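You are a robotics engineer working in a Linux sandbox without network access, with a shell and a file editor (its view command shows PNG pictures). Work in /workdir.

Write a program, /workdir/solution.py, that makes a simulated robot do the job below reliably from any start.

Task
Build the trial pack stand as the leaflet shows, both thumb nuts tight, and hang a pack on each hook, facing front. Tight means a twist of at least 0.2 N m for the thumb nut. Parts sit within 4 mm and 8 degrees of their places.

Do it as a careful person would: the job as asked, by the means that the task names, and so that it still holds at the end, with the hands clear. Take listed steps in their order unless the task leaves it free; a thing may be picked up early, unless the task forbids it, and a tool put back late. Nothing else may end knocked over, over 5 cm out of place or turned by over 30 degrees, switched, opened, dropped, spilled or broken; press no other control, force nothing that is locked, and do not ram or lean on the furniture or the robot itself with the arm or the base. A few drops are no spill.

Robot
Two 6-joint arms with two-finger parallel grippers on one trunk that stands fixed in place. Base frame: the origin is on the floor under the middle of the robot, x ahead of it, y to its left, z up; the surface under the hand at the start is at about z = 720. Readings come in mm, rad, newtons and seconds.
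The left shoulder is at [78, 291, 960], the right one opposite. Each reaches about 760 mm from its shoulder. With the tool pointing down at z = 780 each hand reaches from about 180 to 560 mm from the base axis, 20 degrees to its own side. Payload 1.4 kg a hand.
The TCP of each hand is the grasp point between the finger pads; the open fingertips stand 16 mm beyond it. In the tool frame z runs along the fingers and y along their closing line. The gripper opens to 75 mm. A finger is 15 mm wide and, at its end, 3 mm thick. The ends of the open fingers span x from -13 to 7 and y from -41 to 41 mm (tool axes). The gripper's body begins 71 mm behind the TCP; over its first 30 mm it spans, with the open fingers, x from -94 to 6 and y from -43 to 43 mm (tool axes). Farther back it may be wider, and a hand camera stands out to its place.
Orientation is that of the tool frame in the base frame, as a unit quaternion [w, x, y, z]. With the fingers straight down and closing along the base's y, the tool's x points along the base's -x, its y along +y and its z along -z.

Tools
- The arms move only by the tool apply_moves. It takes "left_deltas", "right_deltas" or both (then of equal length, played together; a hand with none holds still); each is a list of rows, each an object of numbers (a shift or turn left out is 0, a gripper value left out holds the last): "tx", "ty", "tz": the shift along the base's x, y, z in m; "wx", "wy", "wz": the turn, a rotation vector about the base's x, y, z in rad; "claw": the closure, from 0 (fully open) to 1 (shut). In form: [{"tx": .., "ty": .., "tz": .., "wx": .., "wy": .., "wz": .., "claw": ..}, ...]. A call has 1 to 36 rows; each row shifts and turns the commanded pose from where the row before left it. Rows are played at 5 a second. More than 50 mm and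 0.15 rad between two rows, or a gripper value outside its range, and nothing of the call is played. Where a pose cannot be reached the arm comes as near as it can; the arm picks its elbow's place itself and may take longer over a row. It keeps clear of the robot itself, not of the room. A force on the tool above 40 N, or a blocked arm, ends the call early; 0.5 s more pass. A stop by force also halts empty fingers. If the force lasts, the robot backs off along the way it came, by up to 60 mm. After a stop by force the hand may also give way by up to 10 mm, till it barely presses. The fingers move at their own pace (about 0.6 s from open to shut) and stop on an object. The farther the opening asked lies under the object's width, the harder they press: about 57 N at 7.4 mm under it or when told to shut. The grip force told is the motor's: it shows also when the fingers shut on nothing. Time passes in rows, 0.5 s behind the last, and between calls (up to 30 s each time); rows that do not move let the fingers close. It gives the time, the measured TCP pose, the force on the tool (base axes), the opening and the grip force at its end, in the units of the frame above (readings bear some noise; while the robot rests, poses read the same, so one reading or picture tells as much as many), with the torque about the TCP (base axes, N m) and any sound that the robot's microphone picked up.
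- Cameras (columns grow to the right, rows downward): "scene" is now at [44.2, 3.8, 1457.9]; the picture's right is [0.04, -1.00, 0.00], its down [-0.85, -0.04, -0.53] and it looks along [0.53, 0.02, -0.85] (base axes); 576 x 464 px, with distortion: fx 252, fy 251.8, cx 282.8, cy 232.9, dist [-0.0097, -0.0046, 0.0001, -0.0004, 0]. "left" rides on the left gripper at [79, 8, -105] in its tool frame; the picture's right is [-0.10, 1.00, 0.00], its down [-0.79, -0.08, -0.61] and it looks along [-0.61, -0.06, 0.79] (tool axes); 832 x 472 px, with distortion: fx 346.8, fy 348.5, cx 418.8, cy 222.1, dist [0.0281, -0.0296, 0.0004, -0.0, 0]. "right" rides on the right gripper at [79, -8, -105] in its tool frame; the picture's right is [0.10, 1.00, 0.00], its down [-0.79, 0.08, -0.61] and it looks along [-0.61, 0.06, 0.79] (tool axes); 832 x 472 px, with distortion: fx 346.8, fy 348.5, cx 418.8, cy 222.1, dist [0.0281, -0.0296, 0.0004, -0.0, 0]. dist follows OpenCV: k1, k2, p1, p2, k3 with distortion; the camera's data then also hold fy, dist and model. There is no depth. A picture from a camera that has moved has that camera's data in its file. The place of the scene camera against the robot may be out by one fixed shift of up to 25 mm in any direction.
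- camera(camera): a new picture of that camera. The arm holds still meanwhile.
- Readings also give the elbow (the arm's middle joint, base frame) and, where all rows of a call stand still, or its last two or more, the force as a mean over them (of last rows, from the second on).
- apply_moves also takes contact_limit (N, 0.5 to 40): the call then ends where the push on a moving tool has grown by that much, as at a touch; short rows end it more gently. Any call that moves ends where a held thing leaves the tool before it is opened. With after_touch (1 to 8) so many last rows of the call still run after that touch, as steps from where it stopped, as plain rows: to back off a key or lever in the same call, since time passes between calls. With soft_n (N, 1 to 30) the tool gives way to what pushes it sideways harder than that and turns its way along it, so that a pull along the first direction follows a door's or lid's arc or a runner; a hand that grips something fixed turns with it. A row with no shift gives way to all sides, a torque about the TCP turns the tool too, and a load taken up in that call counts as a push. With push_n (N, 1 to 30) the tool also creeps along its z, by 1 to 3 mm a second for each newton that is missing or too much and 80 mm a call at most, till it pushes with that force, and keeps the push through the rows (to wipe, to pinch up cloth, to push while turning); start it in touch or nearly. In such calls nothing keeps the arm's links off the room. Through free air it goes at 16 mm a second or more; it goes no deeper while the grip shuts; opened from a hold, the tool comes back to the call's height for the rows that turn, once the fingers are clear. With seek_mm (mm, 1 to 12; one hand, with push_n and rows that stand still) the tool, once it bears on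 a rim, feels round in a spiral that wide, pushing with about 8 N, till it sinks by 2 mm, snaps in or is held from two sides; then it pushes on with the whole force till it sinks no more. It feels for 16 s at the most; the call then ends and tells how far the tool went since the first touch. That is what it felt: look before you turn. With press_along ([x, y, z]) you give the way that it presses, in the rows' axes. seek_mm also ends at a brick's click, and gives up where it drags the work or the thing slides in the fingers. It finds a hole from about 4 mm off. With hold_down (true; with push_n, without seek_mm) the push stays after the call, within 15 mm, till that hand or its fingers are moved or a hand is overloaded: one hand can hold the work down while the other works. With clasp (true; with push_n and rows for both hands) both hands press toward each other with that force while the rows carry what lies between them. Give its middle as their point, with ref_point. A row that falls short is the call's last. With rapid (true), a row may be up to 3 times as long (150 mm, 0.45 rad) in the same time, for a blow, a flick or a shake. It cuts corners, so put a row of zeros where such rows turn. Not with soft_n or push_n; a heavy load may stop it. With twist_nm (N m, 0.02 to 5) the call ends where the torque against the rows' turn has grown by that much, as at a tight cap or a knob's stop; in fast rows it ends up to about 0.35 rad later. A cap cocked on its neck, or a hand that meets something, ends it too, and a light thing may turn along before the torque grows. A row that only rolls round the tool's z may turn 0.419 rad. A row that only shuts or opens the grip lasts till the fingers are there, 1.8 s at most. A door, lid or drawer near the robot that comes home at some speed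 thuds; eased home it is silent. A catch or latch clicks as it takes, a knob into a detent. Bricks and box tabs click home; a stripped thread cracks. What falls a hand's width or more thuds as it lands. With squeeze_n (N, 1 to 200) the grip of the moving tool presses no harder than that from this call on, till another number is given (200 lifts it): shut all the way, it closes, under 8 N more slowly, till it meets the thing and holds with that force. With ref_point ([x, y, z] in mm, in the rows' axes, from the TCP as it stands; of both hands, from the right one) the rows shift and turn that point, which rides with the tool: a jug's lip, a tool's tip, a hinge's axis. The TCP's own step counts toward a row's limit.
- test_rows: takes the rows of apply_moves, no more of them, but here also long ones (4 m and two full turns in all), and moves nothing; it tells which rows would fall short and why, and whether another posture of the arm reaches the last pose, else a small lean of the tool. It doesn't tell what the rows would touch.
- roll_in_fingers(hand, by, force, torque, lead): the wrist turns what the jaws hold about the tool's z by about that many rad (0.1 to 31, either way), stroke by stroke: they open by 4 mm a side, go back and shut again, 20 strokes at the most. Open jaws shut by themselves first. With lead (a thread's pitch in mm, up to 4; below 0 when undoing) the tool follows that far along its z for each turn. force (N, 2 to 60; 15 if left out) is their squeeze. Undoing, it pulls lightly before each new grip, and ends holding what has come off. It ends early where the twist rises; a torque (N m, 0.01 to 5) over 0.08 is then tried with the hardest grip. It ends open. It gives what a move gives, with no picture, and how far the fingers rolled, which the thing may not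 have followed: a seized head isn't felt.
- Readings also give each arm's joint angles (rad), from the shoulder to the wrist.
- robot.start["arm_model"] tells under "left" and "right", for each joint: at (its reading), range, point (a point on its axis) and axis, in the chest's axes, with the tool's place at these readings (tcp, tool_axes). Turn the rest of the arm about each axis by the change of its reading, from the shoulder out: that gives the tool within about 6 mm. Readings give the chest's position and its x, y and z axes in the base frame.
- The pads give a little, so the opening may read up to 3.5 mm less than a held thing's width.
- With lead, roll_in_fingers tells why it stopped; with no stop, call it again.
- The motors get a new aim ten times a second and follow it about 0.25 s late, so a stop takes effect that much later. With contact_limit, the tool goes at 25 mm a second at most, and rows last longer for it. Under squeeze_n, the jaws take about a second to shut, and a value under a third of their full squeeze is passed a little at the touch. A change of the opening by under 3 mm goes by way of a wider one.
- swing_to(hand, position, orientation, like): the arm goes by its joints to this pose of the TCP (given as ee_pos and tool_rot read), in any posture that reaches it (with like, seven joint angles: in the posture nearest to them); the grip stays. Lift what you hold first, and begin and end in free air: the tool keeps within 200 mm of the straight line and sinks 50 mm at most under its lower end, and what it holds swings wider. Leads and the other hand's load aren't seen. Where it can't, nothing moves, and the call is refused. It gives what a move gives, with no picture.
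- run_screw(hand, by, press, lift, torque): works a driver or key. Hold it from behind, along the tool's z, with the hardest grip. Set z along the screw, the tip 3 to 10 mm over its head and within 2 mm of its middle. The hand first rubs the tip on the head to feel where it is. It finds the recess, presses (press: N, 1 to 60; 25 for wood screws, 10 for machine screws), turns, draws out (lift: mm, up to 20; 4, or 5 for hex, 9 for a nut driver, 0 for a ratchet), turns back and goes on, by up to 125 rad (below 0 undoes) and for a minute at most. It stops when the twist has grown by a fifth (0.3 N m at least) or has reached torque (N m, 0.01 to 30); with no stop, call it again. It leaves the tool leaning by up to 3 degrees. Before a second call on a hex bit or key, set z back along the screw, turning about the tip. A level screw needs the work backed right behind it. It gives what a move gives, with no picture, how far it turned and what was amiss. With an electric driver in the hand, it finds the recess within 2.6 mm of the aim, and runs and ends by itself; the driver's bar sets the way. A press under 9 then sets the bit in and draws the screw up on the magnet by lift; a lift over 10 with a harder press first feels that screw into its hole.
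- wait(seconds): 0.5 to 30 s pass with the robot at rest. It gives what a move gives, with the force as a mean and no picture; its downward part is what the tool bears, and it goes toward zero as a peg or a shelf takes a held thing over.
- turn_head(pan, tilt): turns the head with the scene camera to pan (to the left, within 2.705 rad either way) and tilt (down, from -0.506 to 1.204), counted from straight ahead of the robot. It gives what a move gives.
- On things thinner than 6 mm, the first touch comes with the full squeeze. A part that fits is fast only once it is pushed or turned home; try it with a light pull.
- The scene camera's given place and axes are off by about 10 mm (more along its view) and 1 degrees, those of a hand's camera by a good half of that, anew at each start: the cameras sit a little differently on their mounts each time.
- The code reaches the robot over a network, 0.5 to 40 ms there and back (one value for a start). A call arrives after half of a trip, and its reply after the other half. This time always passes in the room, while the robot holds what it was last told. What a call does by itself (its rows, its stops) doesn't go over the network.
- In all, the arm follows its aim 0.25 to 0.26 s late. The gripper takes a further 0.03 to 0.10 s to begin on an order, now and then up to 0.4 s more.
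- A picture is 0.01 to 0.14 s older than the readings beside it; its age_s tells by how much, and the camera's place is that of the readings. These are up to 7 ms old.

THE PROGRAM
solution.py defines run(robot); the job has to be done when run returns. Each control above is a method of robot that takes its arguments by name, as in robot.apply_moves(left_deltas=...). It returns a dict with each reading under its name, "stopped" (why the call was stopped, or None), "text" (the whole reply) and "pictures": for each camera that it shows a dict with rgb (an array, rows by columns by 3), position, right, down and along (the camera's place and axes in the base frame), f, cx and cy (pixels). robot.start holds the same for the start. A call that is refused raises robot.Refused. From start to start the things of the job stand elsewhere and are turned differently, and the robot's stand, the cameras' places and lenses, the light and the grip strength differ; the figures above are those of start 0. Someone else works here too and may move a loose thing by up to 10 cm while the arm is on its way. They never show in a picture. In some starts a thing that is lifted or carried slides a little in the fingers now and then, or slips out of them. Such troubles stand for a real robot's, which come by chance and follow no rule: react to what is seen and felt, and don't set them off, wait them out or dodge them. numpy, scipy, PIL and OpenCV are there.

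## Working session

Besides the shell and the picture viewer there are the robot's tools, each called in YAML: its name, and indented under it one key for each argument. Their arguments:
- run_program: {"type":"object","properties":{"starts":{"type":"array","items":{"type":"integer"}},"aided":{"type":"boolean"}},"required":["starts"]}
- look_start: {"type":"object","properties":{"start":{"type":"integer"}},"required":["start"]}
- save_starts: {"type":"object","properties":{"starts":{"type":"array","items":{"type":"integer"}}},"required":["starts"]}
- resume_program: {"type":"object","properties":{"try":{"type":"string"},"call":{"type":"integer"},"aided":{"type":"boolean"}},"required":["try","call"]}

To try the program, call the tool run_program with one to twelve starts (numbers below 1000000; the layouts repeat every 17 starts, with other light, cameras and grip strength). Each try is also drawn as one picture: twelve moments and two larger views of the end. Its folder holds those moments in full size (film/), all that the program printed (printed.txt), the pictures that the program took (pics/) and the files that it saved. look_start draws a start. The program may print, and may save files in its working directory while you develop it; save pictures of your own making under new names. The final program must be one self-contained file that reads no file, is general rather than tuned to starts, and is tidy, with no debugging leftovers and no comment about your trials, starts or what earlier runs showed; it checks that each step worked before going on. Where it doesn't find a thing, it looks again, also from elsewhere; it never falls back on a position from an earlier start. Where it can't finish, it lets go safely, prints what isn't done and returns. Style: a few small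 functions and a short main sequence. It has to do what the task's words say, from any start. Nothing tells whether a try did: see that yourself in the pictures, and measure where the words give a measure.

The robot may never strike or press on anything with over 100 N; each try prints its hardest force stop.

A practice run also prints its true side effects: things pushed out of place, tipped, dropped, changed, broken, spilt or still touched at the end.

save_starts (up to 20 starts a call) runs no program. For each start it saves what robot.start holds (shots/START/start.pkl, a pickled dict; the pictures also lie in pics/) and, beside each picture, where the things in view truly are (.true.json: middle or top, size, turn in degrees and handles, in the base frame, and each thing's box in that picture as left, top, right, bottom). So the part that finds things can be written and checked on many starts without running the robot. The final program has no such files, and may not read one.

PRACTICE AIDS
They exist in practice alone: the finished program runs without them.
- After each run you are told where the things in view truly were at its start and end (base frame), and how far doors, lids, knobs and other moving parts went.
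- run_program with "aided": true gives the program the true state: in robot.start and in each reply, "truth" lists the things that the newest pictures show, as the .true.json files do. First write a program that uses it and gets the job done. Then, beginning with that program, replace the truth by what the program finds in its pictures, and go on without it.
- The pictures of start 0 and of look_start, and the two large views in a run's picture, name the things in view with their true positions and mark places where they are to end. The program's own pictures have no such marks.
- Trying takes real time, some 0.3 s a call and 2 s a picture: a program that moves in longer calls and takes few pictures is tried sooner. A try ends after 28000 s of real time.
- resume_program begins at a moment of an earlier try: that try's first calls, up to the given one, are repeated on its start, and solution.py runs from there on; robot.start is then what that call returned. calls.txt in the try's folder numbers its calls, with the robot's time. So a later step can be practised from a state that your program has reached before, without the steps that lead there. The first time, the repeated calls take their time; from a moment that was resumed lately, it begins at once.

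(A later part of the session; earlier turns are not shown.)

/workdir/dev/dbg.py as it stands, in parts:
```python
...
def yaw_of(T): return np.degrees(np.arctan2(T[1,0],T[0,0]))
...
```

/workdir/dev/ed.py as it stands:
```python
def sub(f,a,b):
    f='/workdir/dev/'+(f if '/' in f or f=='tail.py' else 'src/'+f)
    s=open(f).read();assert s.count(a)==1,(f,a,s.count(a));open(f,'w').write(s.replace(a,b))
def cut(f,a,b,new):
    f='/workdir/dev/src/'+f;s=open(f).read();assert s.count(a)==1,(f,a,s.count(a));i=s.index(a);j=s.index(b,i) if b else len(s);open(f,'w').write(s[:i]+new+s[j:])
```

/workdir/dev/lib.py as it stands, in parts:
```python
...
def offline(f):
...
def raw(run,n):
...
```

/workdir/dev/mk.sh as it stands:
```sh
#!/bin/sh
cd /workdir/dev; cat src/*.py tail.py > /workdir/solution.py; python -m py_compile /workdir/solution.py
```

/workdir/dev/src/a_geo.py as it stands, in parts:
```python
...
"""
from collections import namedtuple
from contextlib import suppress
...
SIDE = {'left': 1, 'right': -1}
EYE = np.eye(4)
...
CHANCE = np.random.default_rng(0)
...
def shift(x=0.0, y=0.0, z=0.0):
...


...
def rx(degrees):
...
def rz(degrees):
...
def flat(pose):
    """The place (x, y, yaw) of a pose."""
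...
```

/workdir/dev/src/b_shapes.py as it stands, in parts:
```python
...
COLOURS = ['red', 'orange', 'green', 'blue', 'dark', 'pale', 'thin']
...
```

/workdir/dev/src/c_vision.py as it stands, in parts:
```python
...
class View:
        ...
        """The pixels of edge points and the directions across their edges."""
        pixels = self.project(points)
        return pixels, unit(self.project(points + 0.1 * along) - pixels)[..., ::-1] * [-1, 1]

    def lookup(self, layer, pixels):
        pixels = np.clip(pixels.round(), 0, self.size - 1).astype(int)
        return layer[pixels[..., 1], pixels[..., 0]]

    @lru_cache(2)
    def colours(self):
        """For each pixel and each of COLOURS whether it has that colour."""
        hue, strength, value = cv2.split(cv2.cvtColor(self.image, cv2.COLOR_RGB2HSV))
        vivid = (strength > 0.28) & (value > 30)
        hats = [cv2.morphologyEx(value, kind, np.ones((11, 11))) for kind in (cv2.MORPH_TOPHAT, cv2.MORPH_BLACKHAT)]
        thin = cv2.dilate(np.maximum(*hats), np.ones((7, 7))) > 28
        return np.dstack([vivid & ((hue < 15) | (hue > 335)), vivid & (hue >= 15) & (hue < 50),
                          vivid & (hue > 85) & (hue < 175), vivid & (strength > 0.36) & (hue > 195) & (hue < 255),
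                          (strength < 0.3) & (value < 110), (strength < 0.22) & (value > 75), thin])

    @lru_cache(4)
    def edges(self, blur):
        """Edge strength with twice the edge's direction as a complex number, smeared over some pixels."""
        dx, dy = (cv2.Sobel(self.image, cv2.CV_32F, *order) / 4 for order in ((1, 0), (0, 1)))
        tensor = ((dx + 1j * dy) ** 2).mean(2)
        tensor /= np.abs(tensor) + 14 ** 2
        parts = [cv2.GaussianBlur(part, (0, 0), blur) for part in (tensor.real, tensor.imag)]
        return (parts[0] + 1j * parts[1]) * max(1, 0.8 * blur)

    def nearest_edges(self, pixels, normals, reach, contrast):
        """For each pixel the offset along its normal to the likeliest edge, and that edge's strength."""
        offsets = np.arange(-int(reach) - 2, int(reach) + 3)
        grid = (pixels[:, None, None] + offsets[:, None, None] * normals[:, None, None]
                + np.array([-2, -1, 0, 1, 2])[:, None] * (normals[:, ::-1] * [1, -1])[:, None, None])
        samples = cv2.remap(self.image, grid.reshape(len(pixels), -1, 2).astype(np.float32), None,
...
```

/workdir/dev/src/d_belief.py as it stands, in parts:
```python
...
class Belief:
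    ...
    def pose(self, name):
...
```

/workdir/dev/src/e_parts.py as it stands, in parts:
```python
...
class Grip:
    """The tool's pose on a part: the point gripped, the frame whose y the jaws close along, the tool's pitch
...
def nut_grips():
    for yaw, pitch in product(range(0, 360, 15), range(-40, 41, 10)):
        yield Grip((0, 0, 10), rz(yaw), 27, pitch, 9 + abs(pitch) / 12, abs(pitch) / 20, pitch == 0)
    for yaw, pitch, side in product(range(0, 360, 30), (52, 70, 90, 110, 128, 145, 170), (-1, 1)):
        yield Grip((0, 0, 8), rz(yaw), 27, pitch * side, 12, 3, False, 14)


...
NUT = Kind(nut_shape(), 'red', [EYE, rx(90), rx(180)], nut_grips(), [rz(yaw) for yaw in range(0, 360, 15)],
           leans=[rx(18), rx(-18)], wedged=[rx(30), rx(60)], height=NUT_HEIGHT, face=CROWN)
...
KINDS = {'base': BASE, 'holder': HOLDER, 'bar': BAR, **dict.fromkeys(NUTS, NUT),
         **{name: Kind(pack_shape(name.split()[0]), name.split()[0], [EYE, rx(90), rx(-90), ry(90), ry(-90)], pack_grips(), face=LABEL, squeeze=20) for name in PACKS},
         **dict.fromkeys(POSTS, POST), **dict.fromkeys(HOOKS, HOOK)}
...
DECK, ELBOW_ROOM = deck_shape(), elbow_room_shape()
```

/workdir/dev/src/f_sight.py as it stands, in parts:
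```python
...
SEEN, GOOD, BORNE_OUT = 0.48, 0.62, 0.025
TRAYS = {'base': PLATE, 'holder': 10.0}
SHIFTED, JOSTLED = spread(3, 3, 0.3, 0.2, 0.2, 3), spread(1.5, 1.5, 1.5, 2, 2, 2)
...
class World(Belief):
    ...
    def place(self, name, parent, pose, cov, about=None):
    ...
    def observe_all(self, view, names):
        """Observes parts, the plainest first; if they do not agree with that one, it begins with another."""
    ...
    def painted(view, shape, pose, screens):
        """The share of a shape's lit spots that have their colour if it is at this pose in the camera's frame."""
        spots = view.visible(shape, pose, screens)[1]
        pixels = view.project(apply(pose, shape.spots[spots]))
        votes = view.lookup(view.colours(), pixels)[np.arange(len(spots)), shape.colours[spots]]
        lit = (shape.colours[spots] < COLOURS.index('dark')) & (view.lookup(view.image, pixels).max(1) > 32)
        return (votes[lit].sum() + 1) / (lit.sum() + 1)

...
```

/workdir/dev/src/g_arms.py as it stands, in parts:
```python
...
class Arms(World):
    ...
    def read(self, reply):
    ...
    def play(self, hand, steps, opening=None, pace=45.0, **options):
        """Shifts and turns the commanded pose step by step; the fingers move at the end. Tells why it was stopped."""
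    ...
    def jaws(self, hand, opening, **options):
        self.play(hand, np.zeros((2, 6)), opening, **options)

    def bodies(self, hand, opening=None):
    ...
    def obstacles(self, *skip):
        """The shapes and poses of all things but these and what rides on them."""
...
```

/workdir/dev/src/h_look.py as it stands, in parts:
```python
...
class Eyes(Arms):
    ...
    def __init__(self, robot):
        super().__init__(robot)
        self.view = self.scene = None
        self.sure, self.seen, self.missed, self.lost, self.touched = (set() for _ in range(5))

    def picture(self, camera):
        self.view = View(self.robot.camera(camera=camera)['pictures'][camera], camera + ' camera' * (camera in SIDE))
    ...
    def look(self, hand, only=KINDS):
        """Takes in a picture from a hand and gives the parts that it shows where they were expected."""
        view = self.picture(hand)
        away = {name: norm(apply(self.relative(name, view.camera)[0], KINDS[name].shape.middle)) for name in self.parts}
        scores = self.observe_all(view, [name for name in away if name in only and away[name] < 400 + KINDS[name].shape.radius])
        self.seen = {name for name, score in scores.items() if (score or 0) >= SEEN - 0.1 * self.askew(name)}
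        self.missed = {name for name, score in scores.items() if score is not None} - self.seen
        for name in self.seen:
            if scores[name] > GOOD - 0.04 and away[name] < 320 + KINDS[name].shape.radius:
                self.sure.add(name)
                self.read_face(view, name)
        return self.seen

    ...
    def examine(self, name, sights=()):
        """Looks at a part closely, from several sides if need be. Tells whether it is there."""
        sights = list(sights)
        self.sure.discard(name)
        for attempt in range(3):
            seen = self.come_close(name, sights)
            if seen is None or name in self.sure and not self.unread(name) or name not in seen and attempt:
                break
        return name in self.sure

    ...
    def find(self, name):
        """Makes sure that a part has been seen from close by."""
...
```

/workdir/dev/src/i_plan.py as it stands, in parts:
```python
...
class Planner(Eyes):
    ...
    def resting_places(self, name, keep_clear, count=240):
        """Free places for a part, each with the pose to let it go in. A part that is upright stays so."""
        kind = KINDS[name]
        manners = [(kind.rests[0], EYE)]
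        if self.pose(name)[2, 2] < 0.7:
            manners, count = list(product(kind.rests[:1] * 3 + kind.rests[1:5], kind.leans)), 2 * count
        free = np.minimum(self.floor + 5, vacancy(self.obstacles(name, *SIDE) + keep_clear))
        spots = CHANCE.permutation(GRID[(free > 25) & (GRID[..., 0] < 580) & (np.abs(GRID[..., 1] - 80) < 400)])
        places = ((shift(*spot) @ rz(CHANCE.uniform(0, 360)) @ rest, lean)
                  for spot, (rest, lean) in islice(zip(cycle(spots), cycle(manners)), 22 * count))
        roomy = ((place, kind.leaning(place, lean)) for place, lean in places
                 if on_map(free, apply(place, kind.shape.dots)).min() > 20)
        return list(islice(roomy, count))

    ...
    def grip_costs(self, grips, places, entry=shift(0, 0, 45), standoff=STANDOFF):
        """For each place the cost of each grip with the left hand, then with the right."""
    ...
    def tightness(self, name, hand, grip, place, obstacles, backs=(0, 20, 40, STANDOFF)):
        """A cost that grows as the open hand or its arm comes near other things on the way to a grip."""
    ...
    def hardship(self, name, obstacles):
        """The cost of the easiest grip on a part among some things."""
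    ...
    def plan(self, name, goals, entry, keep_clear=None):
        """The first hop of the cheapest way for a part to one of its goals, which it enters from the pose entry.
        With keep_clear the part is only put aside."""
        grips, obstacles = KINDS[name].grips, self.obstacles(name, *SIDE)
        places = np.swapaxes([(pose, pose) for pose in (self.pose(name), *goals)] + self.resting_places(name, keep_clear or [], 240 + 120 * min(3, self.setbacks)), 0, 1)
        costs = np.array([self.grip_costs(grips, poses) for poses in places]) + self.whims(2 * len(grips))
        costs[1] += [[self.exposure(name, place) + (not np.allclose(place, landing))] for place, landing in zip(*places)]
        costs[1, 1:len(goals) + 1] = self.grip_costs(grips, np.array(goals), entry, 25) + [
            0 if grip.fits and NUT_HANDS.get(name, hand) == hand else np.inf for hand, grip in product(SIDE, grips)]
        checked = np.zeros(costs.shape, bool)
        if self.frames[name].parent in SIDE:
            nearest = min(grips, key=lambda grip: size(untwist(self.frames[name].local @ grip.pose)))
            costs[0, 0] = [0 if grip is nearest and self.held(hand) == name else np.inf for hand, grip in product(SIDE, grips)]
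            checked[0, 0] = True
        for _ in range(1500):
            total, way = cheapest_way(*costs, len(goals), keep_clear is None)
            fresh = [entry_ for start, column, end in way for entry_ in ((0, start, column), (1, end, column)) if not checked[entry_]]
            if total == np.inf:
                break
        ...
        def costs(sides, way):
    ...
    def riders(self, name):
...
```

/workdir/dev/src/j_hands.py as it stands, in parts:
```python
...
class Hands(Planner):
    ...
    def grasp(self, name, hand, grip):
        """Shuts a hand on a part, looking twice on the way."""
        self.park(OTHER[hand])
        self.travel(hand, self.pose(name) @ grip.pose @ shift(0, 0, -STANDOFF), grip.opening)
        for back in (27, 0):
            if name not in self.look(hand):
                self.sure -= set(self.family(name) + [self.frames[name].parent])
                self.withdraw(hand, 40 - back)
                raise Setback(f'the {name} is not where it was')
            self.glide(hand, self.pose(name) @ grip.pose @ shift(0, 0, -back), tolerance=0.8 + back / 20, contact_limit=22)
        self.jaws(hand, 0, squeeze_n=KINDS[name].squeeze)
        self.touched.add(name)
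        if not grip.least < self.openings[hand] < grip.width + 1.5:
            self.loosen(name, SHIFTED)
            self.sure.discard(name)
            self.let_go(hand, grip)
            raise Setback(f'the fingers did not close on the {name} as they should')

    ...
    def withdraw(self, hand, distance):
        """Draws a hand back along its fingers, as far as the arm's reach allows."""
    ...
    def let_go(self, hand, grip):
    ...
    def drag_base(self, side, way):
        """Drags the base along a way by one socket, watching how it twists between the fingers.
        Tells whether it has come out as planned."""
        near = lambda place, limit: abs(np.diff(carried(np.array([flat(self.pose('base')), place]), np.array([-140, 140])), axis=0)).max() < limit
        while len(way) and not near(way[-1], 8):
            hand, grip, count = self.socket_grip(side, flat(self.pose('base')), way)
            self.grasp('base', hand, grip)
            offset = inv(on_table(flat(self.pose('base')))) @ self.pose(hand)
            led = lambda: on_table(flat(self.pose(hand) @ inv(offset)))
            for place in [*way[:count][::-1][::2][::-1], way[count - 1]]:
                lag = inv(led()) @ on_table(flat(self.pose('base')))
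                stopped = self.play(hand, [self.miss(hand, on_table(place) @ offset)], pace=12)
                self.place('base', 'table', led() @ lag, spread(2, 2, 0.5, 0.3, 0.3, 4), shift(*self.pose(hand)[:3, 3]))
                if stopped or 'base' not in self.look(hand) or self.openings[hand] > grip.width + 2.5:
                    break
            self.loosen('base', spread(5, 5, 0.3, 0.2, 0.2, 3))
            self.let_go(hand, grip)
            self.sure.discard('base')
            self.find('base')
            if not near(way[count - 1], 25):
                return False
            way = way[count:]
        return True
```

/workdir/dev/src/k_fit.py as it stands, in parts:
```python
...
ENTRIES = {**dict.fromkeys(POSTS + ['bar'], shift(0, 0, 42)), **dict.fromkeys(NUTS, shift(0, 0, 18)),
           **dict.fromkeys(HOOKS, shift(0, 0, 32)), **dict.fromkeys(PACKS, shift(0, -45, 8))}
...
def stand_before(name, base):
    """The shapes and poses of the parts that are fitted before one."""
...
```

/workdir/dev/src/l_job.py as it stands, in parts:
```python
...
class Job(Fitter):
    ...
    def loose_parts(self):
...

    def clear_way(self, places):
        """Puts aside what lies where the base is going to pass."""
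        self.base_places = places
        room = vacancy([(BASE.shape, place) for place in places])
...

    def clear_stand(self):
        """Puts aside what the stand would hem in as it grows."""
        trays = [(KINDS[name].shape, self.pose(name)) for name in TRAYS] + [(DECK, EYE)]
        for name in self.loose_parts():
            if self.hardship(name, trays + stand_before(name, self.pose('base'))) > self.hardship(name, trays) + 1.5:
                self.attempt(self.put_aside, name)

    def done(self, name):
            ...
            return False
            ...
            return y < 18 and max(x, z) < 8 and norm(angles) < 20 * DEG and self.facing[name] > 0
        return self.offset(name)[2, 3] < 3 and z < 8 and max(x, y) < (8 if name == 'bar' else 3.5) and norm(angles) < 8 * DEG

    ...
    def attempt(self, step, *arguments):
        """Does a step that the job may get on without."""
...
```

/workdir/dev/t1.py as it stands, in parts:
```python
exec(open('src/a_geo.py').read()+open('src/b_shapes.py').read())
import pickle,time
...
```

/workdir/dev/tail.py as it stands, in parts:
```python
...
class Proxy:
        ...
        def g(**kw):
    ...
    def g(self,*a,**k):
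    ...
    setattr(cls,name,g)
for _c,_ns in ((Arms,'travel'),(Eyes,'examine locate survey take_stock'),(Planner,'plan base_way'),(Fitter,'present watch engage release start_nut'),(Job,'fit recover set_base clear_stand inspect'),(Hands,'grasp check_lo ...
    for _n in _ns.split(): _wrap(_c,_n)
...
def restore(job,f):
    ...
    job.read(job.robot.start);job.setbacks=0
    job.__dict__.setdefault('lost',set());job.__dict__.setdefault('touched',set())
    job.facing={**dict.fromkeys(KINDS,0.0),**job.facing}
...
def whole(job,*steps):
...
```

```bash
cd /workdir/dev; cat > /tmp/e.py <<'EOF'
from ed import sub, cut
sub('a_geo.py', "from collections import namedtuple", "from collections import Counter, namedtuple")
sub('c_vision.py', '''    @lru_cache(2)
    def colours(self):
        """For each pixel and each of COLOURS whether it has that colour."""
        hue, strength, value = cv2.split(cv2.cvtColor(self.image, cv2.COLOR_RGB2HSV))
        vivid = (strength > 0.28) & (value > 30)
''', '''    @lru_cache(4)
    def colours(self, glare=False):
        """For each pixel and each of COLOURS whether it has that colour, or one that glare may have washed out."""
        hue, strength, value = cv2.split(cv2.cvtColor(self.image, cv2.COLOR_RGB2HSV))
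        washed_out = glare & (strength > 0.09) & (value > 110)
        vivid, deep = (washed_out | (strength > least) & (value > 30) for least in (0.28, 0.36))
''')
sub('c_vision.py', "vivid & (strength > 0.36) & (hue > 195)", "deep & (hue > 195)")
sub('f_sight.py', "votes = view.lookup(view.colours(), pixels)[np.arange(len(spots)), shape.colours[spots]]\n        lit", "votes = view.lookup(view.colours(glare=True), pixels)[np.arange(len(spots)), shape.colours[spots]]\n        lit")
sub('h_look.py', """for _ in range(5))
""", """for _ in range(5))
        self.absences, self.mishaps = Counter(), Counter()
""")
sub('h_look.py', """        for name in self.seen:
            if scores[name] > GOOD""", """        self.absences.update(name for name in self.missed if scores[name] < 0.3)
        self.sure -= {name for name in self.missed if self.absences[name] > 1}
        for name in self.seen:
            del self.absences[name]
            if scores[name] > GOOD""")
sub('j_hands.py', """                self.withdraw(hand, 40 - back)
""", """                self.mishaps[name, grip.pitch] += 1
                self.withdraw(hand, 40 - back)
""")
sub('j_hands.py', """            self.sure.discard(name)
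            self.let_go(hand, grip)
""", """            self.sure.discard(name)
            self.mishaps[name, grip.pitch] += 1
            self.let_go(hand, grip)
""")
sub('i_plan.py', """        checked = np.zeros(costs.shape, bool)
""", """        costs[0, 0] += [2.5 * self.mishaps[name, grip.pitch] for grip in 2 * grips]
        checked = np.zeros(costs.shape, bool)
""")
sub('e_parts.py', "product(range(0, 360, 15), range(-40, 41, 10)):\n        yield Grip((0, 0, 10)", "product(range(0, 360, 15), (*range(-40, 41, 10), -35, 35)):\n        yield Grip((0, 0, 10)")
sub('i_plan.py', """        places = ((shift(*spot) @ rz(CHANCE.uniform(0, 360)) @ rest, lean)
                  for spot, (rest, lean) in islice(zip(cycle(spots), cycle(manners)), 22 * count))
""", """        yaws = flat(self.pose(name))[2] + CHANCE.uniform(-180, 180, 22 * count) * CHANCE.choice((1, 1, 0.2), 22 * count)
        places = ((shift(*spot) @ rz(yaw) @ rest, lean) for yaw, spot, (rest, lean) in zip(yaws, cycle(spots), cycle(manners)))
""")
sub('g_arms.py', """        self.play(hand, np.zeros((2, 6)), opening, **options)
""", """        \"\"\"Opens or shuts a hand; a stop by force halts the fingers, so they are then told again.\"\"\"
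        for _ in range(3):
            if 'force' not in (self.play(hand, np.zeros((2, 6)), opening, **options) or ''):
                break
""")
sub('l_job.py', "(8 if name == 'bar' else 3.5)", "(8 if name == 'bar' else 5)")
sub('l_job.py', """        self.find('base')
        for tolerance in (2, 2, 3, 4, 6, 9):
""", """        self.find('base')
        for tolerance in (2, 2, 3, 4, 6, 9):
            self.keep_track()
""")
sub('l_job.py', """    def clear_way(self, places):""", """    def keep_track(self):
        \"\"\"Looks for the loose parts that may not be in their places any more. Tells whether there were any.\"\"\"
        astray = [name for name in self.loose_parts() if name not in self.sure and not any(map(self.held, SIDE))]
        for name in astray:
            self.attempt(self.find, name)
        return bool(astray)

    def clear_way(self, places):""")
sub('l_job.py', """        trays = [(KINDS[name].shape, self.pose(name)) for name in TRAYS] + [(DECK, EYE)]
        for name in self.loose_parts():
            if self.hardship(name, trays + stand_before(name, self.pose('base'))) > self.hardship(name, trays) + 1.5:
""", """        self.keep_track()
        now = [(KINDS[name].shape, self.pose(name)) for name in TRAYS] + [(DECK, EYE)] + self.riders('base')
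        for name in self.loose_parts():
            if self.hardship(name, now + stand_before(name, self.pose('base'))) > self.hardship(name, now) + 1.5:
""")
sub('l_job.py', """        self.find('base')
        if name not in map(self.held, SIDE):
""", """        self.find('base')
        if self.keep_track():
            self.clear_stand()
        if name not in map(self.held, SIDE):
""")
sub('tail.py', "job.__dict__.setdefault('lost',set());", "job.__dict__.setdefault('lost',set());job.__dict__.setdefault('absences',Counter());job.__dict__.setdefault('mishaps',Counter());")
sub('./lib.py', "job.__dict__.setdefault('lost',set());", "job.__dict__.setdefault('lost',set());job.__dict__.setdefault('absences',Counter());job.__dict__.setdefault('mishaps',Counter());")
sub('tail.py', "'fit recover set_base clear_stand inspect'", "'fit recover set_base clear_stand inspect keep_track'")
EOF
PYTHONPATH=. python3 /tmp/e.py; sed -n 60,118p src/a_geo.py; cat > /tmp/p1.py <<'EOF'
import sys;sys.path.insert(0,'/workdir/dev')
from lib import *
import time
np.set_printoptions(precision=2,suppress=True,linewidth=200)
j=raw('058_start69',832);print(j.observe_all(j.view,j.names))
name='second nut'
for f in ['0082','0295','0645','0796']:
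    j=offline(f'/workdir/runs/058_start78/ck_{f}.pkl');j.place(name,'table',shift(195.7,-124.5,720),SHIFTED)
    grips=NUT.grips;c=j.grip_costs(grips,j.pose(name)[None])[0];obs=j.obstacles(name,*SIDE)
    print(f[-8:],j.pose(name)[:3,3],[(h,g.pitch,round(yaw_of(j.pose(name)@g.pose)),round(float(t),1)) for cost,(h,g) in zip(c,product(SIDE,grips)) if np.isfinite(cost) and np.isfinite(t:=j.tightness(name,h,g,j.pose(name),obs))])
    if f<'03':
        now = [(KINDS[n].shape, j.pose(n)) for n in TRAYS] + [(DECK, EYE)] + j.riders('base')
        print(j.hardship(name, now + stand_before(name, j.pose('base'))), j.hardship(name, now));continue
    seat=j.seat(name);t0=time.time()
    try: hop=j.plan(name,[seat@t for t in NUT.twins],seat@ENTRIES[name]@inv(seat));print(hop.hand,hop.grip.pitch,hop.place[:3,3])
    except Setback as e: print(e)
    print(time.time()-t0)
EOF
python3 /tmp/p1.py
```

```text
def ry(degrees):
    return turn(1, degrees)


def rz(degrees):
    return turn(2, degrees)


def apply(pose, points):
    return np.asarray(points, float) @ pose[:3, :3].T + pose[:3, 3]


def twist(step):
    """The pose for a shift and a rotation vector."""
    pose = shift(*step[:3])
    pose[:3, :3] = cv2.Rodrigues(np.array(step[3:], float))[0]
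    return pose


def untwist(pose):
    return np.r_[pose[:3, 3], cv2.Rodrigues(pose[:3, :3].copy())[0].ravel()]


def between(start, end):
    """The shift and the turn from one pose to another, in the base's axes."""
    return np.r_[end[:3, 3] - start[:3, 3], untwist(end @ inv(start))[3:]]


def stepped(pose, step):
    return shift(*(pose[:3, 3] + step[:3])) @ twist(np.r_[0, 0, 0, step[3:]]) @ shift(*-pose[:3, 3]) @ pose


def flat(pose):
    """The place (x, y, yaw) of a pose."""
    return np.array([pose[0, 3], pose[1, 3], np.arctan2(pose[1, 0], pose[0, 0]) / DEG])


def on_table(place):
    return shift(place[0], place[1], TABLE) @ rz(place[2])


def adjoint(pose):
    rot, out = pose[:3, :3], np.zeros((6, 6))
    out[:3, :3] = out[3:, 3:] = rot
    out[:3, 3:] = np.cross(pose[:3, 3], rot.T).T
    return out


def spread(x, y, z, about_x, about_y, about_z):
    """A covariance from deviations in mm and degrees."""
    return np.diag([x, y, z, about_x * DEG, about_y * DEG, about_z * DEG]) ** 2


def unit(vectors):
    return vectors / (norm(vectors, axis=-1, keepdims=True) + 1e-12)


{'base': np.float64(0.8130789986187188), 'green pack': np.float64(0.7888983641971125), 'orange pack': np.float64(0.8644802685211219), 'left post': np.float64(0.7660451174855842), 'blue pack': np.float64(0.7603899425048966)}
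0082 [ 195.7 -124.5  720. ] []
3.6063234743150847 3.6063234743150847
0295 [ 195.7 -124.5  720. ] []
3.6053063482449894 3.6053063482449894
0645 [ 195.7 -124.5  720. ] []
there is no way to take the second nut to its place
4.450059175491333
0796 [ 195.7 -124.5  720. ] [('right', -40, -120, 1.3)]
there is no way to take the second nut to its place
3.9525749683380127
```

```bash
cd /workdir/dev; cat > /tmp/e.py <<'EOF'
from ed import sub, cut
sub('e_parts.py', "(*range(-40, 41, 10), -35, 35)):\n        yield Grip((0, 0, 10), rz(yaw), 27, pitch, 9 + abs(pitch) / 12, abs(pitch) / 20, pitch == 0)\n",
"""range(-40, 41, 10)):
        yield Grip((0, 0, 10), rz(yaw), 27, pitch, 9 + abs(pitch) / 12, abs(pitch) / 20, pitch == 0)
    for yaw, pitch, roll in product(range(0, 360, 15), (-20, 0), (-16, 16)):
        yield Grip((0, 0, 10), rz(yaw) @ rx(roll), 28, pitch, 14, 5, False, 11)
""")
EOF
PYTHONPATH=. python3 /tmp/e.py; python3 /tmp/p1.py
```

```text
{'base': np.float64(0.8130789986187188), 'green pack': np.float64(0.7888983641971125), 'orange pack': np.float64(0.8644802685211219), 'left post': np.float64(0.7660451174855842), 'blue pack': np.float64(0.7603899425048966)}
0082 [ 195.7 -124.5  720. ] [('left', 0, 90, 1.2), ('left', 0, 105, 1.5), ('right', -20, -114, 0.0), ('right', -20, -99, 0.4), ('right', 0, -105, 1.5), ('right', 0, -90, 1.2), ('right', 0, 105, 1.5)]
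3.2915730558579606 3.277381612201452
0295 [ 195.7 -124.5  720. ] [('left', 0, 90, 1.2), ('left', 0, 105, 1.5), ('right', 0, 105, 1.5)]
3.2778324517531217 3.2778324517531217
0645 [ 195.7 -124.5  720. ] [('left', 0, 90, 1.2), ('left', 0, 105, 1.5), ('right', 0, 105, 1.5)]
right 0 [290.   -25.   720.01]
5.594443082809448
0796 [ 195.7 -124.5  720. ] [('left', 0, 90, 1.2), ('left', 0, 105, 1.5), ('right', -40, -120, 1.3), ('right', -20, -114, 0.0), ('right', -20, -99, 0.0), ('right', 0, -105, 1.5), ('right', 0, -90, 1.2), ('right', -20, 99, 0.5), ('right', 0, 105, 1.5), ('right', -20, 114, 1.5)]
right -20 [230.   -75.   720.01]
4.536832809448242
```

```bash
cd /workdir/dev; cat > script.py <<'EOF'
restore(job,'/workdir/runs/058_start78/ck_0645.pkl')
whole(job)
EOF
./mk.sh
```

```text
(no output)
```

resume_program:
  try: "058_start78"
  call: 645
  aided: true

```text
start 78: the program ran to its end; ended at 1634 s after 445 calls; force stops 1, the hardest at 41 N; side effects: none; picture: runs/059_start78/film.png
truly, at the start (base frame, mm): stand base middle [446.0, 56.0, 739.0], turned 76.0 degrees; stand post middle [389.0, -181.0, 809.0], turned -104.0 degrees; stand post middle [370.0, -259.0, 809.0], turned -104.0 degrees; crossbar middle [268.0, 68.0, 731.0], turned -89.0 degrees; display hook middle [301.0, -147.0, 755.0], turned -104.0 degrees; vitamin d pack middle [352.0, 393.0, 767.0], turned -40.0 degrees; display hook middle [289.0, -197.0, 755.0], turned -104.0 degrees; probiotic pack middle [184.0, 240.0, 767.0], turned -118.0 degrees; display hook middle [276.0, -248.0, 755.0], turned -104.0 degrees; melatonin pack middle [433.0, 268.0, 767.0], turned -106.0 degrees; thumb nut middle [318.0, 160.0, 728.0], turned -170.0 degrees; thumb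 nut middle [197.0, -55.0, 728.0], turned 65.0 degrees; parts holder middle [322.0, -205.0, 742.0], turned -104.0 degrees; ginkgo bottle middle [355.0, -390.0, 761.0], turned -90.0 degrees; biotin bottle middle [255.0, -390.0, 758.0], turned -105.0 degrees; leaflet middle [678.0, 64.0, 853.0], turned -89.0 degrees
truly, at the end (base frame, mm): stand base middle [395.0, 41.0, 739.0], turned -89.0 degrees; stand post middle [424.0, 163.0, 807.0], turned 179.0 degrees; stand post middle [426.0, -80.0, 807.0], turned -92.0 degrees; crossbar middle [425.0, 42.0, 869.0], turned -89.0 degrees; display hook middle [396.0, 114.0, 868.0], turned -89.0 degrees; vitamin d pack middle [395.0, 114.0, 825.0], turned -89.0 degrees; display hook middle [397.0, 43.0, 868.0], turned -89.0 degrees; probiotic pack middle [393.0, 42.0, 825.0], turned -90.0 degrees; display hook middle [397.0, -31.0, 868.0], turned -89.0 degrees; melatonin pack middle [397.0, -31.0, 825.0], turned -89.0 degrees; thumb nut middle [423.0, 163.0, 886.0], turned 154.0 degrees; thumb nut middle [426.0, -80.0, 886.0], turned -161.0 degrees; magnesium bottle middle [225.0, -475.0, 764.0], turned -80.0 degrees; biotin bottle middle [255.0, -390.0, 758.0], turned -105.0 degrees; turmeric bottle middle [315.0, -475.0, 763.0], turned -65.0 degrees; brown carton left bottom flap middle [245.0, -630.0, 728.0], turned to 0.0 degrees (shut 90.0, open 0.0)
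truly, parts that move: brown carton left bottom flap turns from 90 (shut) to 0 (open) degrees: 0 at the start, 0 to 0 on the way, 0 at the end; brown carton front bottom flap turns from 90 (shut) to 0 (open) degrees: 0 at the start, 0 to 0 on the way, 0 at the end
The second nut is tight: it bears 0.36 N m.
The stand is built and the packs hang on it.
calls 1090 time 1082
```

```bash
cd /workdir/dev; ./lg 059_start78 . 150 | grep -v "step\|travel" | head -50
```

```text
==== checkpoint second nut call 645
#645 fit second nut
#645 examine base
 #648 left basb:88 holh:79 blup:90 barb:81 rigp:68 sech:78 lefp:84 firh:81 firn:85 secn:91 sup84
 ray az -47 el -51 d 285
#648 keep_track
#648 examine second nut
 #653 right basb:95 blup:80 grep:87 holh:86 secn:87 firh:86 sech:93 sup87
 ray az 138 el -50 d 291
#653 clear_stand
#653 keep_track
#653 start_nut second nut
#653 fetch second nut
#653 plan second nut [ 0.1 0.1 18. ] 
#653 grasp second nut right grip(p0 w28 b14)
 #657 right holh:82 blup:78 basb:89 firh:81 secn:83 thih:90 sup86
 #660 right blup:78 holh:83 basb:83 firh:77 secn:80 sup82
#669 check_load right
 #670 right holh:83 blup:79 firh:81 basb:81 secn:76 sup86
#670 plan second nut [ 0.1 0.1 18. ] 
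#670 set_down right [ 460. -290. 720.] [ 460. -290. 720.]
#672 check_load right
 #673 right holh:81 basb:77 secn:80 rigp:- sup72
#677 let_go right grip(p0 w28 b14)
 #680 right holh:78 basb:76 rigp:71 secn:90 sup79
#680 plan second nut [-0.1 0.3 18. ] 
#680 grasp second nut right grip(p0 w27 b9)
 #683 right holh:83 blup:78 firh:83 sech:87 basb:93 thih:84 secn:90 sup81
 #687 right holh:79 blup:75 basb:90 firh:81 sech:83 secn:88 thih:88 sup69
#696 check_load right
 #697 right holh:82 blup:75 basb:92 firh:82 sech:84 thih:76 secn:82 sup84
#697 plan second nut [-0.1 0.3 18. ] 
#697 present right
#699 check_load right
 #700 right basb:87 holh:85 barb:73 blup:85 rigp:69 lefp:78 thih:86 firh:84 sech:88 firn:89 secn:87 sup84
#700 engage right 
#700 watch right 
 #703 left blup:91 barb:78 rigp:80 basb:95 secn:72 sup84
 ray az -91 el -22 d 360
 WATCH [-0.5 -0.2 27.3] [ 0.1 -0.3 0.1] sd 1.38 ERR [-0.6 0.6 0.3]
 #706 left blup:91 barb:78 rigp:74 basb:92 secn:78 sup84
 ray az -91 el -22 d 360
 WATCH [-0.6 -0.4 27.4] [-0. -0.2 0.2] sd 1.15 ERR [-0.6 0.5 0.4]
 #709 left barb:73 rigp:82 holh:90 firn:88 basb:73 secn:87 lefp:73 sup69
 ray az -16 el -22 d 362
 WATCH [-0.6 -0.2 26.8] [-0. -0.2 0.2] sd 0.93 ERR [-0.6 0.6 0.8]
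#710 sink right 
 #717 left barb:70 rigp:75 secn:77 basb:69 lefp:75 sup60
 #718 right basb:84 barb:72 rigp:68 lefp:77 secn:91 sup78
 GLANCE [0. 0.2 7.2] [-0. -0.5 0.4] sd 0.62 ERR [0.1 1. 0.2]
```

```bash
cd /workdir/dev; cat src/*.py > /tmp/final.py; wc /tmp/final.py; awk 'length>120' /tmp/final.py | wc -l; awk 'length>120{print length": "FILENAME": "$0}' src/*.py | sed 's#src/##' | cut -c1-200; python3 - <<'EOF'
import ast,re,collections
s=open('/tmp/final.py').read();t=ast.parse(s)
c=collections.Counter(re.findall(r'[A-Za-z_]\w*',s))
print('once:',[k for k in {n.name for n in ast.walk(t) if isinstance(n,(ast.FunctionDef,ast.ClassDef))}|{n.id for n in ast.walk(t) if isinstance(n,ast.Name)}|{a.name for n in ast.walk(t) if isinstance(n,ast.ImportFrom) for a in n.names}|{n.attr for n in ast.walk(t) if isinstance(n,ast.Attribute) and isinstance(n.ctx,ast.Store)} if c[k]==1 and not hasattr(__builtins__,k)])
print(sorted([(n.end_lineno-n.lineno+1,n.name) for n in ast.walk(t) if isinstance(n,ast.FunctionDef)])[-12:])
EOF
```

```text
  2479  15673 129535 /tmp/final.py
52
129: b_shapes.py:             self.lines.append(np.r_[start + t * (end - start), (end - start) / length, face, other_face, smooth, length / count])
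151: b_shapes.py:         for start, end, face in ((leg[3] - [0, 1.5], leg[0], [0, -1, 0]), (leg[0], leg[1], [0, -0.65, -0.76]), (leg[1], leg[2] + [0, 1.5], [0, 1, 0])):
124: c_vision.py:         strength = (middle > slope[:, :-2]) * (middle >= slope[:, 2:]) * middle ** 2 / (middle ** 2 + light * contrast ** 2)
128: c_vision.py:         other = Fit(view, shape, expected, cov, fit.chosen, expected @ twist(start), reaches[CHANCE.integers(2) * (doubt > 4):])
122: d_belief.py: BALLS = np.array([(0, 0, 0, 130, 45), (0, 0, 0, 264, 55), (1, -55, 0, 30, 75), (1, -30, 0, 100, 40), (1, -20, 0, 170, 38),
122: d_belief.py:                   (1, 0, 0, 250, 51), (2, 0, 0, 20, 42), (2, -66, 0, 69, 35), (3, -45, 0, -155, 33), (3, -44, 0, -90, 35),
128: d_belief.py:         self.drift = np.eye(13)[10:] - forward(hand, self.HOME)[:3, :3] @ jacobian(hand, self.HOME)[:3] @ self.levers(self.HOME)
122: e_parts.py: POSTS, NUTS, HOOKS = ['left post', 'right post'], ['first nut', 'second nut'], ['first hook', 'second hook', 'third hook']
167: e_parts.py:          **{name: Kind(pack_shape(name.split()[0]), name.split()[0], [EYE, rx(90), rx(-90), ry(90), ry(-90)], pack_grips(), face=LABEL, squeeze=20) for name in PACKS},
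121: f_sight.py:     return np.clip(((points[..., :2] - GRID[0, 0, :2]) / CELL).round().astype(np.int32), 0, np.array(GRID.shape[:2]) - 1)
131: f_sight.py:             trials.append((np.mean([0.6 if score is None else score for score in scores.values()]), scores, self.frames, self.cov))
134: f_sight.py:             for points, reach in ((shape.points[edges], 3.3), (shape.spots[spots[shape.colours[spots] == COLOURS.index('red')]], 13)):
125: f_sight.py:                     cv2.circle(mask, view.project(point).round().astype(int), round(reach * view.focal[0] / point[2]), 1, -1)
121: f_sight.py:         return self.in_range(view) & view.inside(points) & ~view.lookup(self.explained(view, name), view.project(points))
122: f_sight.py:                 colours[..., COLOURS.index('pale')] |= self.silhouettes(view, [(tray, inv(back @ self.pose(part)), 0)], 4)
123: f_sight.py:             best = distinct([(score * on_map(odds, pose[:3, 3]) ** 0.15, pose) for tile in np.unique(tiles) for score, pose
122: f_sight.py:                              in search_tile(view, back, kind.shape, likely[tiles == tile], rest, screens, colours)], twin)
121: f_sight.py:             found += [(score * (0.88 if len(rests) > 1 else 1) ** rank, pose) for rank, (score, pose) in enumerate(best)]
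125: f_sight.py:         self.place(name, 'table', pose, spread(5, 5, 4 if fallen else 0.5, tilt, tilt, 6), shift(*apply(pose, shape.middle)))
121: f_sight.py:         """Maps, from a scene picture, how far each place is from the table's edge and from things that are not parts."""
133: f_sight.py:         free = (labels == np.bincount(labels[(norm(GRID[..., :2] - [380, 0], axis=2) < 300) & (free > 0)]).argmax()).astype(np.uint8)
124: g_arms.py:         """How far points are from things that are not parts. Those are taken to be tall, and taller toward their middle."""
125: g_arms.py:             limit = min(limit, (norm(balls[:, None] - limbs(OTHER[hand], other), axis=2) - radii[:, None] - radii).min() - 5)
128: g_arms.py:         ways += [[tucked(raised(start, up), share), tucked(raised(end, up), share)] for share, up in product((0.5, 1), (0, 60))]
122: g_arms.py:             way = max(20 * unit(np.array(list(product((-1, 0, 1), repeat=3)))), key=lambda way: room(way) + room(2 * way))
128: h_look.py:         scores = self.observe_all(view, [name for name in away if name in only and away[name] < 400 + KINDS[name].shape.radius])
125: h_look.py:         costs = (dislike(unit(point - eyes)) + choices[:, 2] / 250 + 0.4 * self.strain(hand, tools) + 0.6 * angles[:, 4] ** 4
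121: h_look.py:             if (not any(shape.hides(apply(inv(pose), ray[0]), apply(inv(pose), ray[1:]))[0] for shape, pose in obstacles)
129: h_look.py:         """Looks at a part from close by and unlike the earlier lines of sight, to which it adds. Gives what is seen, or None."""
127: i_plan.py:         places = ((shift(*spot) @ rz(yaw) @ rest, lean) for yaw, spot, (rest, lean) in zip(yaws, cycle(spots), cycle(manners)))
138: i_plan.py:         lowest = np.transpose([(gripper_shape(grip.width).corners @ tools[:, index, 2, :3].T).min(0) for index, grip in enumerate(grips)])
169: i_plan.py:         places = np.swapaxes([(pose, pose) for pose in (self.pose(name), *goals)] + self.resting_places(name, keep_clear or [], 240 + 120 * min(3, self.setbacks)), 0, 1)
121: i_plan.py:         costs[1] += [[self.exposure(name, place) + (not np.allclose(place, landing))] for place, landing in zip(*places)]
127: i_plan.py:             costs[0, 0] = [0 if grip is nearest and self.held(hand) == name else np.inf for hand, grip in product(SIDE, grips)]
134: i_plan.py:             fresh = [entry_ for start, column, end in way for entry_ in ((0, start, column), (1, end, column)) if not checked[entry_]]
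121: i_plan.py:         fixed = np.min([self.room, self.floor + 20, self.inland + 15, vacancy([(HOLDER.shape, self.pose('holder'))])], 0)
122: i_plan.py:         loose = {name: apply(self.pose(name), KINDS[name].shape.dots[::len(KINDS[name].shape.dots) // 8])[:, :2] @ [1, 1j]
122: i_plan.py:             strain = np.maximum(0, np.maximum(abs(sockets - SHOULDERS).min(3) - SOCKET_REACH, 260 - sockets[..., 0].real))
131: i_plan.py:                 if self.clearance(bodies, tool, obstacles, self.arm_room(hand, self.angles_for(hand, tool), obstacles), False) < 8:
123: j_hands.py:             self.glide(hand, self.pose(name) @ grip.pose @ shift(0, 0, -back), tolerance=0.8 + back / 20, contact_limit=22)
128: j_hands.py:         self.loosen(name, spread(shifted, shifted / 10, shifted, turned / 10, turned, turned / 10) + np.outer(down, down), pads)
121: j_hands.py:         near = {part: norm(apply(self.pose(part), KINDS[part].shape.dots) - middle, axis=1).min() + 40 * self.whims(1)[0]
129: j_hands.py:                 for part in self.parts if self.frames[part].parent in ('table', 'holder') and part not in (name, *TRAYS, *POSTS)}
146: j_hands.py:         near = lambda place, limit: abs(np.diff(carried(np.array([flat(self.pose('base')), place]), np.array([-140, 140])), axis=0)).max() < limit
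132: k_fit.py:             self.place(name, SEATS[name][0], self.seat(name), spread(1.5, 4 if name in PACKS else 1.5, 3, 2, 2, 2), self.seat(name))
121: k_fit.py:         self.travel(hand, self.tool_for(hand, self.seat(name) @ shift(*15 * unit(ENTRIES[name][:3, 3])) @ ENTRIES[name]))
122: k_fit.py:             if self.watched == mate[:4] and (tries_left < 2 or mate.name in seen and not 0.7 < deviation < 0.85 * before):
121: k_fit.py:         angles = np.array([[self.angles_for(hand, seat @ rz(yaw) @ tool) for yaw in range(0, 360, 8)] for tool in tools])
123: k_fit.py:         within = ((leeway(angles) > 0.04) & (abs(angles[..., 5]) < 1.98) & (angles[..., 2] > ELBOW_BEND + 17 * DEG)).all(0)
124: k_fit.py:             self.peer(OTHER[hand], self.seat(name)[:3, 3], lambda rays: 5 * abs(rays[:, 2] + 0.3) + 3 * (rays @ along) ** 2,
123: l_job.py:         return self.offset(name)[2, 3] < 3 and z < 8 and max(x, y) < (8 if name == 'bar' else 5) and norm(angles) < 8 * DEG
122: l_job.py:         seen = self.peer('left', stand[:3, 3], lambda rays: -5 * rays @ stand[:3, :3] @ (0, 0.85, -0.5), backs=(120, 170))
once: ['fit_bar', 'fit_nut', 'fit_post', 'run', 'fit_hook', 'fit_pack']
[(19, 'grasp'), (19, 'improve'), (20, 'survey'), (21, 'fit_nut'), (22, 'candidates'), (23, 'drag_base'), (23, 'search_tile'), (23, 'socket_grip'), (26, 'watch'), (31, 'route'), (32, 'plan'), (47, 'base_way')]
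```

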